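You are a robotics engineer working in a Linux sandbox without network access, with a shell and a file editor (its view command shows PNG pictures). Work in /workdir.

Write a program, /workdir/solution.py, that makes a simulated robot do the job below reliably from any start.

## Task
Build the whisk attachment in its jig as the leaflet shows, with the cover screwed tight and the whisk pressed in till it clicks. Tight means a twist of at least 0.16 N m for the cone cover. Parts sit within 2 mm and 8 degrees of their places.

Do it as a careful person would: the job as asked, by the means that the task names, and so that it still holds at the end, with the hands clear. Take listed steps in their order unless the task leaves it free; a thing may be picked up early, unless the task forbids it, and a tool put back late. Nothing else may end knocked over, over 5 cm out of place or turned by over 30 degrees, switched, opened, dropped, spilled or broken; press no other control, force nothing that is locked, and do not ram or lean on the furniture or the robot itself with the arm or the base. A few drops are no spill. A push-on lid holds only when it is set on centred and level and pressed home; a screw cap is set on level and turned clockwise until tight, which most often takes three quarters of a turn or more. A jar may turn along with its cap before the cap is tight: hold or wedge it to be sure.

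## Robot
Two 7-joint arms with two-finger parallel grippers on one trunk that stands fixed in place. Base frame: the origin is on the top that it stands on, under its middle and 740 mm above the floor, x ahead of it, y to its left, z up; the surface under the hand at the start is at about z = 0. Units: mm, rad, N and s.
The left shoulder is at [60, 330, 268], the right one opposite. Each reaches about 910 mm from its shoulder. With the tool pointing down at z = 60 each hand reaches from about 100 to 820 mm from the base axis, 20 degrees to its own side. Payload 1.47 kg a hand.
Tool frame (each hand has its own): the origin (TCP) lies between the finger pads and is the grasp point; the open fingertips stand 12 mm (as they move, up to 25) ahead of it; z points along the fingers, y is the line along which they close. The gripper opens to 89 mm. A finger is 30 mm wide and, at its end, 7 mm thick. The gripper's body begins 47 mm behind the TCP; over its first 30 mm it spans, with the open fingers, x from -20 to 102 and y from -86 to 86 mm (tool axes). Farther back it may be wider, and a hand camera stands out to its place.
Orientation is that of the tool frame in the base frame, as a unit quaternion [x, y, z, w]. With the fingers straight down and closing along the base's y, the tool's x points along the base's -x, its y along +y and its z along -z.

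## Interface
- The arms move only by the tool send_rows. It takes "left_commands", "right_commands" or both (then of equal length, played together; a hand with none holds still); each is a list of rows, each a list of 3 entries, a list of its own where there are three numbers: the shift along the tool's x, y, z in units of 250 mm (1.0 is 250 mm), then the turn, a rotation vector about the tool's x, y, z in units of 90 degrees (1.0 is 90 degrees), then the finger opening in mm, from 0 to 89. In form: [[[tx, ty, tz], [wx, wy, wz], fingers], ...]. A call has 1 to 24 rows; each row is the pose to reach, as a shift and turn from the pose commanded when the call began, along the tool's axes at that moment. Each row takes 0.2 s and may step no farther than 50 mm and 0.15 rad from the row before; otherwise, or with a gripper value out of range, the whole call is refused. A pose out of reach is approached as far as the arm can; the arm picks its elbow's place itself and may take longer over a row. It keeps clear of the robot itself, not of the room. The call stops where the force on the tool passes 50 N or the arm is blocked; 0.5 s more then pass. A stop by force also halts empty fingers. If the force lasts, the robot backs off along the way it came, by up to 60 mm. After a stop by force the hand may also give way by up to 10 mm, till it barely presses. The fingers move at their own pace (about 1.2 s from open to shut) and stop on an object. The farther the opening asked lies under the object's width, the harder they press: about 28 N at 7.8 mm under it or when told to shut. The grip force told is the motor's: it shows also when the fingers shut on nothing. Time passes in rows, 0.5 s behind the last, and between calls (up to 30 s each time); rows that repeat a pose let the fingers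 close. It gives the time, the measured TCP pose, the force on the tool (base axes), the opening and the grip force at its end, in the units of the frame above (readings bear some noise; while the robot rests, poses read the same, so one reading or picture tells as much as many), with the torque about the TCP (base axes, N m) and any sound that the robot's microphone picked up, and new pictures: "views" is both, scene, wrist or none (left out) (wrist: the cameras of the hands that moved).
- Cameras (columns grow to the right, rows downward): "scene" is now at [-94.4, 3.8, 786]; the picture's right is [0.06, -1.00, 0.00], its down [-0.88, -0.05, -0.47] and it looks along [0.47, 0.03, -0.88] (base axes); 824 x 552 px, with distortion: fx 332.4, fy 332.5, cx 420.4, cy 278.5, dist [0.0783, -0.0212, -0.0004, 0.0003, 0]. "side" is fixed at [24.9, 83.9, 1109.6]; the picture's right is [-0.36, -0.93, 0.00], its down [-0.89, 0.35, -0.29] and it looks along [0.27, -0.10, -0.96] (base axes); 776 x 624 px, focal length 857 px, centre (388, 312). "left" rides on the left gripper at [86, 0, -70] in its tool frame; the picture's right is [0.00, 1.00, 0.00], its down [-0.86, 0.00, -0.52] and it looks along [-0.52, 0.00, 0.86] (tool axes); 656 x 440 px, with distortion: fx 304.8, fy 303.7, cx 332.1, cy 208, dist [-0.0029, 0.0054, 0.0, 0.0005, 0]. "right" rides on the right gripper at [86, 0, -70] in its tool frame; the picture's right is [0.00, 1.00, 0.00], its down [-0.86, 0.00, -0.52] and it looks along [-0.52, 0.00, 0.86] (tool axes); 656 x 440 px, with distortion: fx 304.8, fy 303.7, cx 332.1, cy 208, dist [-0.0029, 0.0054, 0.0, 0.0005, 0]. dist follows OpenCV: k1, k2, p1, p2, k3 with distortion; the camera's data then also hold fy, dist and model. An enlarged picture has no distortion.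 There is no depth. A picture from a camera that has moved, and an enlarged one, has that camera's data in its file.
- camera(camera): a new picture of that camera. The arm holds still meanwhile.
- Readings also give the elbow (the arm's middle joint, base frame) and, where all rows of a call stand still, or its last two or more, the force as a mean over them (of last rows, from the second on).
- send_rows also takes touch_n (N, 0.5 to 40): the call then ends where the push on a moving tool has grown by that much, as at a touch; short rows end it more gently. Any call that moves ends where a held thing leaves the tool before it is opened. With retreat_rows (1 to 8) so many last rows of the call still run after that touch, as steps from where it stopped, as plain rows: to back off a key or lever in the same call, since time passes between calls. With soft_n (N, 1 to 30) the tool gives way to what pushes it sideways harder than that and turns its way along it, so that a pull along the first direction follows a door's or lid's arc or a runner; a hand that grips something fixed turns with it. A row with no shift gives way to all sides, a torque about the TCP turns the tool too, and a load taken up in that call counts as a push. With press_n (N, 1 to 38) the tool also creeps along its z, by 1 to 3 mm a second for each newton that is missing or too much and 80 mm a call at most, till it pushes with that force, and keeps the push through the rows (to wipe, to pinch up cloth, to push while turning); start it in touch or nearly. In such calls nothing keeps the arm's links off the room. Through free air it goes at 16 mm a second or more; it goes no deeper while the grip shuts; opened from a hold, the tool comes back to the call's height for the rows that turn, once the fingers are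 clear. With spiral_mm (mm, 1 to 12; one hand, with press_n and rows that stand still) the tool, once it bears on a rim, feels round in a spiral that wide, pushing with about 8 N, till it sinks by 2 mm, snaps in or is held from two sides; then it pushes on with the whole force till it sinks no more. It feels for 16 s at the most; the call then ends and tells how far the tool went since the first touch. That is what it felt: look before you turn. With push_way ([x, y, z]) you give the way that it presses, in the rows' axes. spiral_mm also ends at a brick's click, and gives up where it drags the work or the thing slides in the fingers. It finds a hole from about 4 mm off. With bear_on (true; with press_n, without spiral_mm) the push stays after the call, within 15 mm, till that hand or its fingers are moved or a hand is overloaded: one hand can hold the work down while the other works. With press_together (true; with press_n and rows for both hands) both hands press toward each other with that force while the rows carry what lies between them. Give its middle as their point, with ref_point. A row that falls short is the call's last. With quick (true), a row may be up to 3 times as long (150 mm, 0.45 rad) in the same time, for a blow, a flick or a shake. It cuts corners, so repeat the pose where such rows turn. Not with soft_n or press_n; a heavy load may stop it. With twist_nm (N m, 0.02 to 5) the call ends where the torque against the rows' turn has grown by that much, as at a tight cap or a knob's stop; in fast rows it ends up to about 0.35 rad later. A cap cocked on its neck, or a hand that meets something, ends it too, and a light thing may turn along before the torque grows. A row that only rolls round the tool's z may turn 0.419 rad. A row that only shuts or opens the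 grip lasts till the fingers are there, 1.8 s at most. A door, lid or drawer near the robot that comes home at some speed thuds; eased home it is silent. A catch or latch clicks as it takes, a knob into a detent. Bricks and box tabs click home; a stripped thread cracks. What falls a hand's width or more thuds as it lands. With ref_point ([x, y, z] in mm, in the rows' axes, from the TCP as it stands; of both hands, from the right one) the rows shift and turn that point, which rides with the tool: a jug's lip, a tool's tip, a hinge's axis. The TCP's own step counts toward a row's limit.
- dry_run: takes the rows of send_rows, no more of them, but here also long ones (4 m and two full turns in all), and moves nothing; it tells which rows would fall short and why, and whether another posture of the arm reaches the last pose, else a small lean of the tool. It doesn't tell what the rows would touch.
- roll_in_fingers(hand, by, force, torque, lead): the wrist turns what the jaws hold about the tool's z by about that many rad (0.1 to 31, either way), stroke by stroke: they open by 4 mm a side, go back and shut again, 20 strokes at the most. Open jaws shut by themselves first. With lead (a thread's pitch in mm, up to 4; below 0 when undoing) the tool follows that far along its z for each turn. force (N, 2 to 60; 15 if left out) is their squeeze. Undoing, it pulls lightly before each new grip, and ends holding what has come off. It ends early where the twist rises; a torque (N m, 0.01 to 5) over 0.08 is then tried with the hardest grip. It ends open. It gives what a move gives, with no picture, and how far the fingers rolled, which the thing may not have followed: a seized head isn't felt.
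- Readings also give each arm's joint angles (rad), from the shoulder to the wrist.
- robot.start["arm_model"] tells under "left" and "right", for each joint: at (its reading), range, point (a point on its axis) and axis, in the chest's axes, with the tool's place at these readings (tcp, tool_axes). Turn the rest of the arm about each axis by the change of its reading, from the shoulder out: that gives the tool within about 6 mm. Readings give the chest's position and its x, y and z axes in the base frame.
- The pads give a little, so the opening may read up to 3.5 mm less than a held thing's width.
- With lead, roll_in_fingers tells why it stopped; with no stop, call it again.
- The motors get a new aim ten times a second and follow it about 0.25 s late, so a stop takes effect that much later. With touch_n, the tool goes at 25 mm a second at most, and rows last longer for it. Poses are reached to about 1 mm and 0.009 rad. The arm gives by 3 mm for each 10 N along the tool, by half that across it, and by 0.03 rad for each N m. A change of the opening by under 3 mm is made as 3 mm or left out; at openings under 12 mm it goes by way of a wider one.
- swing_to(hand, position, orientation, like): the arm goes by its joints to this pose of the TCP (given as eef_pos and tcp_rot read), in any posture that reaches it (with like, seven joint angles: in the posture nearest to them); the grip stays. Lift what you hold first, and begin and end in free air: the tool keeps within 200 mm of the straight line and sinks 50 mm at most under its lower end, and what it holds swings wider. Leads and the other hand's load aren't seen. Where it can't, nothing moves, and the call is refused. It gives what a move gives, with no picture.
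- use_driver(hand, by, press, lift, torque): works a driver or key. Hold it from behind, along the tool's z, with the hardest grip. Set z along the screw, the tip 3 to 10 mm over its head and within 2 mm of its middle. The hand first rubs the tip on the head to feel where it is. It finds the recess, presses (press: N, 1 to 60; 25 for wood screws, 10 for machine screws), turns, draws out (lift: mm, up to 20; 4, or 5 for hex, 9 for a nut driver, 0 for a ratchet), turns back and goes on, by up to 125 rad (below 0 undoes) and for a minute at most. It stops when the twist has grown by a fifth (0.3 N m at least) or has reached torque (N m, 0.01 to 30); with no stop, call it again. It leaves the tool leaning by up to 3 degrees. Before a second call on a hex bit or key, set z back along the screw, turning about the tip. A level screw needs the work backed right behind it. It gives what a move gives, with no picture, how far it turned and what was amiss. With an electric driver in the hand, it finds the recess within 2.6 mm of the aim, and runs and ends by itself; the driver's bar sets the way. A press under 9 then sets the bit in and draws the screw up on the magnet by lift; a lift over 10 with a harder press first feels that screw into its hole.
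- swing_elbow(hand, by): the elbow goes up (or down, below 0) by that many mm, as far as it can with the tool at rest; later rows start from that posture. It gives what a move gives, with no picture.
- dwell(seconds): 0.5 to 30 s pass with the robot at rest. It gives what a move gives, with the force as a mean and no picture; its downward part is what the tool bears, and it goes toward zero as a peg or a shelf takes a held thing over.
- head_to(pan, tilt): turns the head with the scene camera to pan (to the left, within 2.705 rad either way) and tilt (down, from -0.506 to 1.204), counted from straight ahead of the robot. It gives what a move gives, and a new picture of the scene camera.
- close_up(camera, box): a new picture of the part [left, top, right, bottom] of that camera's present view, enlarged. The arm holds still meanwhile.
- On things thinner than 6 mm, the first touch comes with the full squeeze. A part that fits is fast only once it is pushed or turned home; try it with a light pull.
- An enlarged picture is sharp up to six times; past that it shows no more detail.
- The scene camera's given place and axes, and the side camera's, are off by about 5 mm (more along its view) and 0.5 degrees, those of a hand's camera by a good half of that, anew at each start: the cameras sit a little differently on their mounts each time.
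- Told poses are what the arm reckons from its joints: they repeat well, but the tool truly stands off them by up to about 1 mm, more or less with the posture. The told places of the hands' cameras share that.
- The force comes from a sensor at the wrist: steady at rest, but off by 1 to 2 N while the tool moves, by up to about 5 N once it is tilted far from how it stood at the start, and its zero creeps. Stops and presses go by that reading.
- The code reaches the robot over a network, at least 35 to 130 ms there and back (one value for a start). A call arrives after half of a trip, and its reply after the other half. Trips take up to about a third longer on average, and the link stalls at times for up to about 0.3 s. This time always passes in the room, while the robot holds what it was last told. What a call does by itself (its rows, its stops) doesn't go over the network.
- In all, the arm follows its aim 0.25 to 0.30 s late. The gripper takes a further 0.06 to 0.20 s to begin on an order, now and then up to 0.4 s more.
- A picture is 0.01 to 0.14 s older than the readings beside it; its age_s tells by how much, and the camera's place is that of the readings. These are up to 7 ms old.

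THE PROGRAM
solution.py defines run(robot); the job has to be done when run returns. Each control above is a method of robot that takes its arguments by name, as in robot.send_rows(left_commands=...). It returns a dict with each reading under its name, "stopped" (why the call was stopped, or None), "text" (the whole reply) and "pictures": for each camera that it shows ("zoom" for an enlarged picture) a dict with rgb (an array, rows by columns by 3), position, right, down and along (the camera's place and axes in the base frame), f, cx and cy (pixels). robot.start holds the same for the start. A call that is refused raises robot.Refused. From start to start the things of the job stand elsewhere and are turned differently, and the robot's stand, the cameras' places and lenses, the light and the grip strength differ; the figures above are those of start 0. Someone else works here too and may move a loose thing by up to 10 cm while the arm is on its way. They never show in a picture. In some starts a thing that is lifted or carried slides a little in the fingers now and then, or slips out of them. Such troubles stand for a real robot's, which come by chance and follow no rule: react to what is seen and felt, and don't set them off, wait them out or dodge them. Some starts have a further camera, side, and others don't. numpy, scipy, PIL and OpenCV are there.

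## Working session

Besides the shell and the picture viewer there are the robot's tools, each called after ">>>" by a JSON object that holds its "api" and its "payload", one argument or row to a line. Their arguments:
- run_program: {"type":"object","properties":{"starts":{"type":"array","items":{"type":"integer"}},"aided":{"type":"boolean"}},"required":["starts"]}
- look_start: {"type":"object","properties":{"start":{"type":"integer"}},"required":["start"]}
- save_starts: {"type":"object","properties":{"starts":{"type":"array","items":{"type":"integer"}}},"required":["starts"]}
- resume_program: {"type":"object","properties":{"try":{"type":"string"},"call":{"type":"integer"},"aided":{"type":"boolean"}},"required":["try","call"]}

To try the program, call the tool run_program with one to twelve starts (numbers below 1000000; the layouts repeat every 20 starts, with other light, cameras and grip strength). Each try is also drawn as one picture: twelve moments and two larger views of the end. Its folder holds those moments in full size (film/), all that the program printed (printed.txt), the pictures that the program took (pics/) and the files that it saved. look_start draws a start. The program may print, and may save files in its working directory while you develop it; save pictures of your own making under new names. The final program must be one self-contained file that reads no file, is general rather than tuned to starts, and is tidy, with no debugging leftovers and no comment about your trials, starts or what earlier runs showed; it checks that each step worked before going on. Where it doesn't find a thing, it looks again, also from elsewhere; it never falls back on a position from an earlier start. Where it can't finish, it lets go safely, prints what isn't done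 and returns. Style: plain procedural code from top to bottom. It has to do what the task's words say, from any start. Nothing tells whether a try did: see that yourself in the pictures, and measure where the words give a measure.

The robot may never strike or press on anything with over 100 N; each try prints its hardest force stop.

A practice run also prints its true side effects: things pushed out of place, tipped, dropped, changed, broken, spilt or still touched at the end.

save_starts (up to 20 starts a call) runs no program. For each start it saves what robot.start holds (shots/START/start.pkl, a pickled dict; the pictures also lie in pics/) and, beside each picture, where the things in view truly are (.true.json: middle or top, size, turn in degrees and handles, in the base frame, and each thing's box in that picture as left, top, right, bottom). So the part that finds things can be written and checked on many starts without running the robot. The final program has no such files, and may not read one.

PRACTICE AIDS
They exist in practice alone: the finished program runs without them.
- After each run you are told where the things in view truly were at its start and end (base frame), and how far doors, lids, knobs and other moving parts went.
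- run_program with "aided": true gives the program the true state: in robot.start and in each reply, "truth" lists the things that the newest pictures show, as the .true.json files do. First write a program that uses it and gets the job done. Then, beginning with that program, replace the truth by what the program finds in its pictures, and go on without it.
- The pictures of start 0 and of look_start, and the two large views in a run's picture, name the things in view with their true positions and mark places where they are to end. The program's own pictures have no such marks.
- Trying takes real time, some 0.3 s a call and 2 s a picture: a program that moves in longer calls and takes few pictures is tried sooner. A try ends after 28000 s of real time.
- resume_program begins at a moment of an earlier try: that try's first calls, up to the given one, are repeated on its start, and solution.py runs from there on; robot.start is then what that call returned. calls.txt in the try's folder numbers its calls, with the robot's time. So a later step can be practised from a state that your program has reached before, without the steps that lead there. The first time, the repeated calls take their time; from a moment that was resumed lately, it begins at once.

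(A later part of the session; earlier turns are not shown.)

>>> {"api": "run_program", "payload": {
  "starts": [160,161,162,163,164,165,167,170,171,174,175,178]
}}

```text
start 160: the program ran to its end; ended at 534 s after 293 calls; force stops 0; side effects: none; picture: runs/044_start160/film.png
truly, at the start (base frame, mm): gearbox cup middle [160.0, -28.0, 12.0], turned -45.0 degrees; wide bush middle [462.0, 75.0, 4.0], turned -163.0 degrees; sun pinion middle [327.0, -235.0, 15.0], turned -82.0 degrees; planet carrier middle [359.0, 106.0, 11.0], turned -119.0 degrees; planet gear middle [468.0, -50.0, 5.0], turned -40.0 degrees; planet gear middle [296.0, -136.0, 5.0], turned 113.0 degrees; planet gear middle [281.0, 22.0, 5.0], turned 93.0 degrees; ring gear middle [319.0, 199.0, 9.0], turned -178.0 degrees; output spindle middle [414.0, -417.0, 20.0], turned -125.0 degrees; spacer middle [372.0, -224.0, 4.0], turned 25.0 degrees; spindle bearing middle [235.0, -124.0, 4.0], turned -3.0 degrees; cone cover middle [225.0, 302.0, 26.0], turned -8.0 degrees; splash seal middle [335.0, 258.0, 4.0], turned -2.0 degrees; balloon whisk middle [539.0, -338.0, 16.0], turned 64.0 degrees; whisk holder middle [450.0, -250.0, 8.0], turned -90.0 degrees; leaflet middle [626.0, -1.0, 133.0], turned -92.0 degrees
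truly, at the end (base frame, mm): gearbox cup middle [380.0, -50.0, 20.0], turned -91.0 degrees; wide bush middle [380.0, -49.0, 28.0], turned -166.0 degrees; sun pinion middle [380.0, -49.0, 32.0], turned -86.0 degrees; planet carrier middle [380.0, -50.0, 40.0], turned -113.0 degrees; planet gear middle [378.0, -37.0, 42.0], turned -54.0 degrees; planet gear middle [392.0, -55.0, 42.0], turned 68.0 degrees; planet gear middle [369.0, -58.0, 42.0], turned 66.0 degrees; ring gear middle [380.0, -50.0, 38.0], turned 179.0 degrees; output spindle middle [380.0, -50.0, 67.0], turned -114.0 degrees; spacer middle [380.0, -50.0, 59.0], turned 23.0 degrees; spindle bearing middle [380.0, -50.0, 67.0], turned 2.0 degrees; cone cover middle [380.0, -50.0, 50.0], turned 103.0 degrees; splash seal middle [380.0, -50.0, 80.0], turned 10.0 degrees; balloon whisk middle [380.0, -50.0, 154.0], turned -73.0 degrees; whisk holder middle [450.0, -250.0, 8.0], turned -90.0 degrees
Done: the cover is tight and the whisk has clicked in.

start 161: the program ran to its end; ended at 711 s after 407 calls; force stops 0; side effects: none; picture: runs/044_start161/film.png
truly, at the start (base frame, mm): gearbox cup middle [363.0, 392.0, 12.0], turned 92.0 degrees; wide bush middle [269.0, 265.0, 4.0], turned 97.0 degrees; sun pinion middle [277.0, -167.0, 15.0], turned -82.0 degrees; planet carrier middle [450.0, 150.0, 11.0], turned 101.0 degrees; planet gear middle [277.0, 204.0, 5.0], turned -97.0 degrees; planet gear middle [286.0, 149.0, 5.0], turned -78.0 degrees; planet gear middle [327.0, 172.0, 5.0], turned -171.0 degrees; ring gear middle [474.0, 73.0, 9.0], turned 127.0 degrees; output spindle middle [146.0, 172.0, 20.0], turned 132.0 degrees; spacer middle [292.0, -28.0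, 4.0], turned 6.0 degrees; spindle bearing middle [287.0, 52.0, 4.0], turned -168.0 degrees; cone cover middle [341.0, 225.0, 26.0], turned 2.0 degrees; splash seal middle [185.0, -17.0, 4.0], turned -27.0 degrees; balloon whisk middle [459.0, -20.0, 15.0], turned 106.0 degrees; leaflet middle [624.0, 70.0, 133.0], turned -90.0 degrees; whisk holder middle [450.0, -150.0, 8.0], turned -90.0 degrees
truly, at the end (base frame, mm): gearbox cup middle [380.0, 50.0, 20.0], turned 90.0 degrees; wide bush middle [380.0, 50.0, 28.0], turned 98.0 degrees; sun pinion middle [380.0, 51.0, 32.0], turned -103.0 degrees; planet carrier middle [379.0, 51.0, 40.0], turned 105.0 degrees; planet gear middle [366.0, 47.0, 42.0], turned -75.0 degrees; planet gear middle [389.0, 41.0, 42.0], turned -104.0 degrees; planet gear middle [383.0, 63.0, 42.0], turned 136.0 degrees; ring gear middle [380.0, 50.0, 38.0], turned 114.0 degrees; output spindle middle [379.0, 50.0, 67.0], turned 107.0 degrees; spacer middle [379.0, 51.0, 59.0], turned -3.0 degrees; spindle bearing middle [380.0, 50.0, 67.0], turned -172.0 degrees; cone cover middle [380.0, 50.0, 50.0], turned 11.0 degrees; splash seal middle [380.0, 51.0, 80.0], turned 44.0 degrees; balloon whisk middle [379.0, 50.0, 154.0], turned 95.0 degrees
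Looking again: the sun pinion slipped out of the fingers
Looking again: the seal has tipped in the fingers
Looking again: the seal has tipped in the fingers
Done: the cover is tight and the whisk has clicked in.

start 162: the program ran to its end; ended at 539 s after 317 calls; force stops 0; side effects: none; picture: runs/044_start162/film.png
truly, at the start (base frame, mm): gearbox cup middle [198.0, 217.0, 12.0], turned -90.0 degrees; wide bush middle [186.0, 54.0, 4.0], turned 87.0 degrees; sun pinion middle [272.0, 46.0, 15.0], turned -145.0 degrees; planet carrier middle [451.0, 190.0, 11.0], turned 77.0 degrees; planet gear middle [460.0, 117.0, 5.0], turned -28.0 degrees; planet gear middle [473.0, -49.0, 5.0], turned -128.0 degrees; planet gear middle [279.0, -63.0, 5.0], turned 38.0 degrees; ring gear middle [296.0, 257.0, 9.0], turned -164.0 degrees; output spindle middle [217.0, -174.0, 20.0], turned 88.0 degrees; spacer middle [459.0, 81.0, 4.0], turned 24.0 degrees; spindle bearing middle [362.0, -98.0, 4.0], turned 165.0 degrees; cone cover middle [355.0, 354.0, 26.0], turned 147.0 degrees; splash seal middle [125.0, 242.0, 4.0], turned 154.0 degrees; balloon whisk middle [339.0, -205.0, 15.0], turned 165.0 degrees; leaflet middle [632.0, 13.0, 133.0], turned -90.0 degrees; whisk holder middle [450.0, -200.0, 8.0], turned -90.0 degrees
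truly, at the end (base frame, mm): gearbox cup middle [380.0, 0.0, 20.0], turned -91.0 degrees; wide bush middle [380.0, 0.0, 28.0], turned 103.0 degrees; sun pinion middle [380.0, 0.0, 32.0], turned -140.0 degrees; planet carrier middle [380.0, 0.0, 40.0], turned 71.0 degrees; planet gear middle [383.0, -14.0, 42.0], turned -44.0 degrees; planet gear middle [390.0, 8.0, 42.0], turned -103.0 degrees; planet gear middle [368.0, 4.0, 42.0], turned -49.0 degrees; ring gear middle [380.0, 0.0, 38.0], turned -177.0 degrees; output spindle middle [381.0, -1.0, 67.0], turned 72.0 degrees; spacer middle [381.0, -1.0, 59.0], turned 43.0 degrees; spindle bearing middle [380.0, -1.0, 67.0], turned 134.0 degrees; cone cover middle [380.0, 0.0, 50.0], turned 161.0 degrees; splash seal middle [380.0, -1.0, 80.0], turned 76.0 degrees; balloon whisk middle [381.0, -1.0, 154.0], turned -91.0 degrees; whisk holder middle [450.0, -200.0, 8.0], turned -90.0 degrees
Done: the cover is tight and the whisk has clicked in.

start 163: the program ran to its end; ended at 691 s after 371 calls; force stops 0; side effects: none; picture: runs/044_start163/film.png
truly, at the start (base frame, mm): gearbox cup middle [149.0, 206.0, 12.0], turned 130.0 degrees; wide bush middle [355.0, 203.0, 4.0], turned -149.0 degrees; sun pinion middle [187.0, -11.0, 15.0], turned 89.0 degrees; planet carrier middle [271.0, -147.0, 11.0], turned -33.0 degrees; planet gear middle [199.0, 41.0, 5.0], turned -129.0 degrees; planet gear middle [336.0, 118.0, 5.0], turned 177.0 degrees; planet gear middle [215.0, -174.0, 5.0], turned -29.0 degrees; ring gear middle [289.0, 234.0, 9.0], turned 97.0 degrees; output spindle middle [255.0, 154.0, 20.0], turned 115.0 degrees; spacer middle [380.0, -15.0, 4.0], turned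 -27.0 degrees; spindle bearing middle [137.0, -262.0, 4.0], turned 167.0 degrees; cone cover middle [97.0, 53.0, 26.0], turned -169.0 degrees; splash seal middle [375.0, 295.0, 4.0], turned -77.0 degrees; balloon whisk middle [322.0, 59.0, 21.0], turned -180.0 degrees; whisk holder middle [350.0, -200.0, 8.0], turned -90.0 degrees; leaflet middle [533.0, 25.0, 133.0], turned -91.0 degrees
truly, at the end (base frame, mm): gearbox cup middle [280.0, 1.0, 20.0], turned 91.0 degrees; wide bush middle [280.0, 1.0, 28.0], turned -149.0 degrees; sun pinion middle [280.0, 0.0, 32.0], turned 93.0 degrees; planet carrier middle [280.0, 1.0, 40.0], turned -29.0 degrees; planet gear middle [287.0, 12.0, 42.0], turned -119.0 degrees; planet gear middle [267.0, 1.0, 42.0], turned -149.0 degrees; planet gear middle [287.0, -11.0, 42.0], turned -5.0 degrees; ring gear middle [280.0, 1.0, 38.0], turned 97.0 degrees; output spindle middle [280.0, 1.0, 67.0], turned 91.0 degrees; spacer middle [280.0, 1.0, 59.0], turned 5.0 degrees; spindle bearing middle [280.0, 1.0, 67.0], turned 56.0 degrees; cone cover middle [280.0, 1.0, 50.0], turned 31.0 degrees; splash seal middle [280.0, 1.0, 80.0], turned -80.0 degrees; balloon whisk middle [280.0, 1.0, 154.0], turned -36.0 degrees; whisk holder middle [350.0, -200.0, 8.0], turned -90.0 degrees
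Looking again: the ring gear isn't where it was seen
Looking again: the fingers didn't shut on the cover
Done: the cover is tight and the whisk has clicked in.

start 164: the program ran to its end; ended at 1438 s after 452 calls; force stops 0; side effects: none; picture: runs/044_start164/film.png
truly, at the start (base frame, mm): gearbox cup middle [347.0, 148.0, 12.0], turned 20.0 degrees; wide bush middle [79.0, -54.0, 4.0], turned 122.0 degrees; sun pinion middle [486.0, 22.0, 15.0], turned 110.0 degrees; planet carrier middle [189.0, 107.0, 11.0], turned 114.0 degrees; planet gear middle [460.0, 90.0, 5.0], turned -77.0 degrees; planet gear middle [481.0, -45.0, 5.0], turned -23.0 degrees; planet gear middle [240.0, 78.0, 5.0], turned 87.0 degrees; ring gear middle [347.0, 235.0, 9.0], turned 40.0 degrees; output spindle middle [508.0, -326.0, 20.0], turned -31.0 degrees; spacer middle [184.0, -185.0, 4.0], turned 111.0 degrees; spindle bearing middle [560.0, -259.0, 4.0], turned -54.0 degrees; cone cover middle [244.0, 341.0, 26.0], turned -173.0 degrees; splash seal middle [269.0, 22.0, 4.0], turned -100.0 degrees; balloon whisk middle [405.0, -142.0, 15.0], turned 137.0 degrees; whisk holder middle [431.0, -222.0, 8.0], turned -88.0 degrees; leaflet middle [624.0, 20.0, 133.0], turned -90.0 degrees
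truly, at the end (base frame, mm): gearbox cup middle [380.0, 0.0, 20.0], turned 90.0 degrees; wide bush middle [381.0, 0.0, 28.0], turned -82.0 degrees; sun pinion middle [506.0, -33.0, 7.0], turned 111.0 degrees; planet carrier middle [189.0, 107.0, 11.0], turned 114.0 degrees; planet gear middle [460.0, 90.0, 5.0], turned -77.0 degrees; planet gear middle [481.0, -45.0, 5.0], turned -23.0 degrees; planet gear middle [240.0, 78.0, 5.0], turned 87.0 degrees; ring gear middle [347.0, 235.0, 9.0], turned 40.0 degrees; output spindle middle [508.0, -326.0, 20.0], turned -31.0 degrees; spacer middle [184.0, -185.0, 4.0], turned 111.0 degrees; spindle bearing middle [560.0, -259.0, 4.0], turned -54.0 degrees; cone cover middle [244.0, 341.0, 26.0], turned -173.0 degrees; splash seal middle [269.0, 22.0, 4.0], turned -100.0 degrees; balloon whisk middle [277.0, -98.0, 15.0], turned -114.0 degrees; whisk holder middle [431.0, -222.0, 8.0], turned -88.0 degrees
Looking again: the sun pinion isn't where it was seen
Looking again: the sun pinion isn't where it was seen
Looking again: the sun pinion isn't where it was seen
Looking again: the sun pinion isn't where it was seen
GAVE UP

start 165: the program ran to its end; ended at 1305 s after 544 calls; force stops 0; side effects: none; picture: runs/044_start165/film.png
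truly, at the start (base frame, mm): gearbox cup middle [149.0, 31.0, 12.0], turned 2.0 degrees; wide bush middle [229.0, 178.0, 4.0], turned -176.0 degrees; sun pinion middle [334.0, -347.0, 15.0], turned 149.0 degrees; planet carrier middle [151.0, -128.0, 11.0], turned 30.0 degrees; planet gear middle [437.0, -343.0, 5.0], turned -62.0 degrees; planet gear middle [518.0, -266.0, 5.0], turned -175.0 degrees; planet gear middle [452.0, -375.0, 5.0], turned 90.0 degrees; ring gear middle [252.0, -14.0, 9.0], turned 172.0 degrees; output spindle middle [637.0, -396.0, 20.0], turned -33.0 degrees; spacer middle [255.0, -323.0, 4.0], turned 112.0 degrees; spindle bearing middle [338.0, -255.0, 4.0], turned -112.0 degrees; cone cover middle [232.0, -162.0, 26.0], turned 126.0 degrees; splash seal middle [304.0, 20.0, 4.0], turned 31.0 degrees; balloon whisk middle [342.0, -483.0, 15.0], turned -177.0 degrees; leaflet middle [555.0, 39.0, 133.0], turned -41.0 degrees; whisk holder middle [601.0, -247.0, 8.0], turned -45.0 degrees
truly, at the end (base frame, mm): gearbox cup middle [410.0, -155.0, 20.0], turned -46.0 degrees; wide bush middle [410.0, -155.0, 28.0], turned 172.0 degrees; sun pinion middle [410.0, -155.0, 32.0], turned 142.0 degrees; planet carrier middle [410.0, -155.0, 40.0], turned 79.0 degrees; planet gear middle [397.0, -152.0, 42.0], turned -84.0 degrees; planet gear middle [418.0, -145.0, 42.0], turned -140.0 degrees; planet gear middle [414.0, -167.0, 42.0], turned 110.0 degrees; ring gear middle [410.0, -155.0, 38.0], turned -72.0 degrees; output spindle middle [410.0, -155.0, 67.0], turned -41.0 degrees; spacer middle [410.0, -155.0, 59.0], turned 78.0 degrees; spindle bearing middle [410.0, -155.0, 67.0], turned -101.0 degrees; cone cover middle [410.0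, -155.0, 50.0], turned 133.0 degrees; splash seal middle [410.0, -156.0, 86.0], turned 35.0 degrees; balloon whisk middle [334.0, -324.0, 15.0], turned -17.0 degrees; whisk holder middle [601.0, -247.0, 8.0], turned -45.0 degrees
Looking again: the carrier slipped out of the fingers
Looking again: the ring gear slipped out of the fingers
Looking again: the seal slipped out of the fingers
GAVE UP

start 167: the program ran to its end; ended at 666 s after 364 calls; force stops 0; side effects: none; picture: runs/044_start167/film.png
truly, at the start (base frame, mm): gearbox cup middle [144.0, 9.0, 12.0], turned -132.0 degrees; wide bush middle [345.0, 181.0, 4.0], turned 10.0 degrees; sun pinion middle [81.0, -252.0, 15.0], turned -54.0 degrees; planet carrier middle [352.0, 411.0, 11.0], turned 175.0 degrees; planet gear middle [223.0, -229.0, 5.0], turned 69.0 degrees; planet gear middle [264.0, -214.0, 5.0], turned -78.0 degrees; planet gear middle [416.0, -77.0, 5.0], turned -66.0 degrees; ring gear middle [407.0, 124.0, 9.0], turned -4.0 degrees; output spindle middle [214.0, 114.0, 20.0], turned 85.0 degrees; spacer middle [233.0, -161.0, 4.0], turned -36.0 degrees; spindle bearing middle [181.0, -277.0, 4.0], turned -35.0 degrees; cone cover middle [297.0, 278.0, 26.0], turned 100.0 degrees; splash seal middle [235.0, -25.0, 4.0], turned -90.0 degrees; balloon whisk middle [343.0, -308.0, 15.0], turned 20.0 degrees; whisk holder middle [400.0, -200.0, 8.0], turned -90.0 degrees; leaflet middle [574.0, 20.0, 133.0], turned -90.0 degrees
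truly, at the end (base frame, mm): gearbox cup middle [330.0, 0.0, 20.0], turned -91.0 degrees; wide bush middle [330.0, 0.0, 28.0], turned 6.0 degrees; sun pinion middle [330.0, 1.0, 32.0], turned 49.0 degrees; planet carrier middle [331.0, 0.0, 40.0], turned 164.0 degrees; planet gear middle [327.0, -12.0, 42.0], turned 115.0 degrees; planet gear middle [322.0, 10.0, 42.0], turned -47.0 degrees; planet gear middle [344.0, 4.0, 42.0], turned -85.0 degrees; ring gear middle [330.0, 0.0, 38.0], turned -12.0 degrees; output spindle middle [331.0, 1.0, 67.0], turned 43.0 degrees; spacer middle [331.0, 1.0, 59.0], turned -37.0 degrees; spindle bearing middle [330.0, 0.0, 67.0], turned 54.0 degrees; cone cover middle [330.0, 0.0, 50.0], turned 114.0 degrees; splash seal middle [331.0, 1.0, 80.0], turned -86.0 degrees; balloon whisk middle [331.0, 1.0, 154.0], turned -87.0 degrees; whisk holder middle [400.0, -200.0, 8.0], turned -90.0 degrees
Looking again: the sun pinion slipped out of the fingers
Done: the cover is tight and the whisk has clicked in.

start 170: the program ran to its end; ended at 578 s after 320 calls; force stops 0; side effects: none; picture: runs/044_start170/film.png
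truly, at the start (base frame, mm): gearbox cup middle [399.0, 214.0, 12.0], turned -34.0 degrees; wide bush middle [442.0, 142.0, 4.0], turned 47.0 degrees; sun pinion middle [273.0, -71.0, 15.0], turned 57.0 degrees; planet carrier middle [207.0, -86.0, 11.0], turned 55.0 degrees; planet gear middle [384.0, -241.0, 5.0], turned -5.0 degrees; planet gear middle [332.0, 108.0, 5.0], turned -155.0 degrees; planet gear middle [481.0, 52.0, 5.0], turned -88.0 degrees; ring gear middle [169.0, -3.0, 9.0], turned -115.0 degrees; output spindle middle [213.0, 217.0, 20.0], turned 97.0 degrees; spacer middle [229.0, 107.0, 4.0], turned 29.0 degrees; spindle bearing middle [359.0, -331.0, 4.0], turned 94.0 degrees; cone cover middle [294.0, 189.0, 26.0], turned 48.0 degrees; splash seal middle [351.0, 355.0, 4.0], turned 8.0 degrees; balloon whisk middle [399.0, -85.0, 15.0], turned -103.0 degrees; leaflet middle [615.0, 9.0, 133.0], turned -90.0 degrees; whisk holder middle [450.0, -200.0, 8.0], turned -90.0 degrees
truly, at the end (base frame, mm): gearbox cup middle [380.0, 0.0, 20.0], turned -90.0 degrees; wide bush middle [380.0, 0.0, 28.0], turned 45.0 degrees; sun pinion middle [380.0, 0.0, 32.0], turned 47.0 degrees; planet carrier middle [380.0, 0.0, 40.0], turned 60.0 degrees; planet gear middle [380.0, -13.0, 42.0], turned -54.0 degrees; planet gear middle [369.0, 6.0, 42.0], turned -180.0 degrees; planet gear middle [391.0, 7.0, 42.0], turned -111.0 degrees; ring gear middle [380.0, 0.0, 38.0], turned -110.0 degrees; output spindle middle [380.0, 0.0, 67.0], turned 60.0 degrees; spacer middle [380.0, 0.0, 59.0], turned 24.0 degrees; spindle bearing middle [380.0, 0.0, 67.0], turned 108.0 degrees; cone cover middle [380.0, 0.0, 50.0], turned 61.0 degrees; splash seal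 middle [380.0, 0.0, 80.0], turned 11.0 degrees; balloon whisk middle [380.0, 0.0, 154.0], turned -51.0 degrees; whisk holder middle [450.0, -200.0, 8.0], turned -90.0 degrees
Looking again: the seal isn't to be seen in the fingers
Done: the cover is tight and the whisk has clicked in.

start 171: the program ran to its end; ended at 510 s after 300 calls; force stops 0; side effects: none; picture: runs/044_start171/film.png
truly, at the start (base frame, mm): gearbox cup middle [273.0, 295.0, 12.0], turned -11.0 degrees; wide bush middle [374.0, 271.0, 4.0], turned -61.0 degrees; sun pinion middle [119.0, -211.0, 15.0], turned 61.0 degrees; planet carrier middle [316.0, 75.0, 11.0], turned 154.0 degrees; planet gear middle [460.0, -35.0, 5.0], turned 164.0 degrees; planet gear middle [231.0, -87.0, 5.0], turned -111.0 degrees; planet gear middle [480.0, -76.0, 5.0], turned 100.0 degrees; ring gear middle [269.0, -12.0, 9.0], turned 99.0 degrees; output spindle middle [353.0, -191.0, 20.0], turned -15.0 degrees; spacer middle [405.0, -144.0, 4.0], turned 74.0 degrees; spindle bearing middle [454.0, -152.0, 4.0], turned 176.0 degrees; cone cover middle [483.0, 290.0, 26.0], turned -123.0 degrees; splash seal middle [345.0, 130.0, 4.0], turned -150.0 degrees; balloon whisk middle [223.0, -182.0, 16.0], turned -158.0 degrees; leaflet middle [631.0, -43.0, 133.0], turned -91.0 degrees; whisk holder middle [450.0, -250.0, 8.0], turned -90.0 degrees
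truly, at the end (base frame, mm): gearbox cup middle [380.0, -50.0, 20.0], turned 89.0 degrees; wide bush middle [380.0, -50.0, 28.0], turned -61.0 degrees; sun pinion middle [380.0, -51.0, 32.0], turned 102.0 degrees; planet carrier middle [380.0, -50.0, 40.0], turned 149.0 degrees; planet gear middle [394.0, -51.0, 42.0], turned 133.0 degrees; planet gear middle [373.0, -62.0, 42.0], turned -135.0 degrees; planet gear middle [373.0, -39.0, 42.0], turned 134.0 degrees; ring gear middle [380.0, -51.0, 38.0], turned 96.0 degrees; output spindle middle [381.0, -50.0, 67.0], turned 29.0 degrees; spacer middle [381.0, -50.0, 59.0], turned 42.0 degrees; spindle bearing middle [380.0, -50.0, 67.0], turned -138.0 degrees; cone cover middle [380.0, -50.0, 50.0], turned -122.0 degrees; splash seal middle [381.0, -50.0, 80.0], turned -140.0 degrees; balloon whisk middle [381.0, -50.0, 154.0], turned 88.0 degrees; whisk holder middle [450.0, -250.0, 8.0], turned -90.0 degrees
Done: the cover is tight and the whisk has clicked in.

start 174: the program ran to its end; ended at 1712 s after 713 calls; force stops 0; side effects: none; picture: runs/044_start174/film.png
truly, at the start (base frame, mm): gearbox cup middle [176.0, 250.0, 12.0], turned 146.0 degrees; wide bush middle [181.0, 58.0, 4.0], turned 45.0 degrees; sun pinion middle [128.0, -9.0, 15.0], turned -111.0 degrees; planet carrier middle [81.0, 36.0, 11.0], turned -174.0 degrees; planet gear middle [389.0, 21.0, 5.0], turned -18.0 degrees; planet gear middle [159.0, -194.0, 5.0], turned -16.0 degrees; planet gear middle [196.0, -138.0, 5.0], turned -69.0 degrees; ring gear middle [244.0, 337.0, 9.0], turned 73.0 degrees; output spindle middle [243.0, 118.0, 20.0], turned 85.0 degrees; spacer middle [134.0, 51.0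, 4.0], turned 23.0 degrees; spindle bearing middle [100.0, -183.0, 4.0], turned 157.0 degrees; cone cover middle [368.0, 287.0, 26.0], turned 89.0 degrees; splash seal middle [352.0, 104.0, 4.0], turned 125.0 degrees; balloon whisk middle [389.0, -48.0, 15.0], turned -2.0 degrees; leaflet middle [527.0, 32.0, 133.0], turned -91.0 degrees; whisk holder middle [350.0, -200.0, 8.0], turned -90.0 degrees
truly, at the end (base frame, mm): gearbox cup middle [280.0, 0.0, 20.0], turned 91.0 degrees; wide bush middle [280.0, 0.0, 28.0], turned 39.0 degrees; sun pinion middle [280.0, 0.0, 32.0], turned 12.0 degrees; planet carrier middle [280.0, 0.0, 40.0], turned 24.0 degrees; planet gear middle [272.0, -11.0, 42.0], turned -29.0 degrees; planet gear middle [293.0, -2.0, 42.0], turned 39.0 degrees; planet gear middle [274.0, 12.0, 42.0], turned -51.0 degrees; ring gear middle [280.0, 0.0, 38.0], turned 108.0 degrees; output spindle middle [280.0, -1.0, 67.0], turned 24.0 degrees; spacer middle [280.0, -1.0, 59.0], turned 85.0 degrees; spindle bearing middle [280.0, 0.0, 67.0], turned -170.0 degrees; cone cover middle [280.0, 0.0, 50.0], turned 109.0 degrees; splash seal middle [280.0, -1.0, 80.0], turned 117.0 degrees; balloon whisk middle [280.0, -1.0, 154.0], turned -37.0 degrees; whisk holder middle [350.0, -200.0, 8.0], turned -90.0 degrees
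Looking again: the planet isn't where it was seen
Looking again: the planet isn't where it was seen
Looking again: the planet isn't where it was seen
Done: the cover is tight and the whisk has clicked in.

start 175: the program ran to its end; ended at 522 s after 285 calls; force stops 0; side effects: none; picture: runs/044_start175/film.png
truly, at the start (base frame, mm): gearbox cup middle [351.0, 101.0, 12.0], turned 154.0 degrees; wide bush middle [145.0, 89.0, 4.0], turned -46.0 degrees; sun pinion middle [271.0, -238.0, 15.0], turned 42.0 degrees; planet carrier middle [200.0, 250.0, 11.0], turned 133.0 degrees; planet gear middle [301.0, -139.0, 5.0], turned 143.0 degrees; planet gear middle [471.0, -60.0, 5.0], turned -102.0 degrees; planet gear middle [346.0, -167.0, 5.0], turned 151.0 degrees; ring gear middle [222.0, -60.0, 9.0], turned 168.0 degrees; output spindle middle [379.0, -334.0, 20.0], turned 61.0 degrees; spacer middle [277.0, 17.0, 4.0], turned -161.0 degrees; spindle bearing middle [263.0, -353.0, 4.0], turned -143.0 degrees; cone cover middle [336.0, 288.0, 26.0], turned -143.0 degrees; splash seal middle [331.0, 206.0, 4.0], turned -157.0 degrees; balloon whisk middle [480.0, -424.0, 15.0], turned 44.0 degrees; leaflet middle [623.0, -76.0, 133.0], turned -87.0 degrees; whisk holder middle [450.0, -250.0, 8.0], turned -90.0 degrees
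truly, at the end (base frame, mm): gearbox cup middle [380.0, -50.0, 20.0], turned 89.0 degrees; wide bush middle [380.0, -50.0, 28.0], turned -54.0 degrees; sun pinion middle [380.0, -50.0, 32.0], turned 39.0 degrees; planet carrier middle [381.0, -50.0, 40.0], turned -174.0 degrees; planet gear middle [368.0, -45.0, 42.0], turned 89.0 degrees; planet gear middle [391.0, -43.0, 42.0], turned -94.0 degrees; planet gear middle [382.0, -63.0, 42.0], turned 149.0 degrees; ring gear middle [380.0, -50.0, 38.0], turned 161.0 degrees; output spindle middle [381.0, -50.0, 67.0], turned 66.0 degrees; spacer middle [381.0, -50.0, 59.0], turned -154.0 degrees; spindle bearing middle [380.0, -50.0, 67.0], turned -137.0 degrees; cone cover middle [380.0, -50.0, 50.0], turned -134.0 degrees; splash seal middle [381.0, -50.0, 80.0], turned -163.0 degrees; balloon whisk middle [381.0, -50.0, 154.0], turned -96.0 degrees; whisk holder middle [450.0, -250.0, 8.0], turned -90.0 degrees
Done: the cover is tight and the whisk has clicked in.

start 178: the program ran to its end; ended at 513 s after 288 calls; force stops 0; side effects: none; picture: runs/044_start178/film.png
truly, at the start (base frame, mm): gearbox cup middle [436.0, 118.0, 12.0], turned -160.0 degrees; wide bush middle [340.0, -185.0, 4.0], turned 43.0 degrees; sun pinion middle [456.0, -92.0, 15.0], turned -46.0 degrees; planet carrier middle [346.0, 117.0, 11.0], turned 64.0 degrees; planet gear middle [201.0, 77.0, 5.0], turned -55.0 degrees; planet gear middle [265.0, 22.0, 5.0], turned 112.0 degrees; planet gear middle [376.0, -123.0, 5.0], turned 91.0 degrees; ring gear middle [320.0, 397.0, 9.0], turned 143.0 degrees; output spindle middle [276.0, -100.0, 20.0], turned 86.0 degrees; spacer middle [230.0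, -47.0, 4.0], turned -106.0 degrees; spindle bearing middle [490.0, -10.0, 4.0], turned -85.0 degrees; cone cover middle [298.0, 235.0, 26.0], turned -150.0 degrees; splash seal middle [282.0, 61.0, 4.0], turned 25.0 degrees; balloon whisk middle [265.0, -365.0, 15.0], turned -106.0 degrees; whisk holder middle [450.0, -200.0, 8.0], turned -90.0 degrees; leaflet middle [628.0, 17.0, 133.0], turned -89.0 degrees
truly, at the end (base frame, mm): gearbox cup middle [380.0, 1.0, 20.0], turned -89.0 degrees; wide bush middle [380.0, 1.0, 28.0], turned 46.0 degrees; sun pinion middle [381.0, 1.0, 32.0], turned -53.0 degrees; planet carrier middle [381.0, 1.0, 40.0], turned 61.0 degrees; planet gear middle [381.0, -13.0, 42.0], turned -37.0 degrees; planet gear middle [392.0, 7.0, 42.0], turned 166.0 degrees; planet gear middle [369.0, 7.0, 42.0], turned 142.0 degrees; ring gear middle [380.0, 1.0, 38.0], turned 136.0 degrees; output spindle middle [381.0, 1.0, 67.0], turned 62.0 degrees; spacer middle [381.0, 1.0, 59.0], turned -102.0 degrees; spindle bearing middle [380.0, 1.0, 67.0], turned -77.0 degrees; cone cover middle [380.0, 1.0, 50.0], turned -141.0 degrees; splash seal middle [381.0, 1.0, 80.0], turned 39.0 degrees; balloon whisk middle [381.0, 1.0, 154.0], turned -91.0 degrees; whisk holder middle [450.0, -200.0, 8.0], turned -90.0 degrees
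Done: the cover is tight and the whisk has clicked in.
```

```bash
cd /workdir; ls; ls dev dev/src; wc -l dev/src/*
```

```text
__pycache__
dev
log.txt
pics
runs
shots
solution.py
start0
tmp
dev:
build.py
cal0.py
cal1.py
dataset.py
debug.py
drops.py
e1.py
e2.py
e3.py
e4.py
ed.py
geo.py
kin.py
lg.sh
lib0.py
mock.py
mock_extra.py
mont.py
overview.py
prof.py
refine.py
refine2.py
replay.py
show.py
src
src_bak1
src_bak2
src_bak3
src_bak4
src_bak5
story.sh
sv.py
t_close.py
t_scene.py
truth.py
vis0.py
wh.py
x1.py
x10.py
x11.py
x12.py
x2.py
x3.py
x4.py
x5.py
x6.py
x7.py
x8.py
x9.py

dev/src:
10_models.py
20_vision.py
30_motion.py
40_room.py
50_find.py
60_steps.py
70_job.py
  269 dev/src/10_models.py
  187 dev/src/20_vision.py
  148 dev/src/30_motion.py
  183 dev/src/40_room.py
  443 dev/src/50_find.py
  580 dev/src/60_steps.py
  117 dev/src/70_job.py
 1927 total
```

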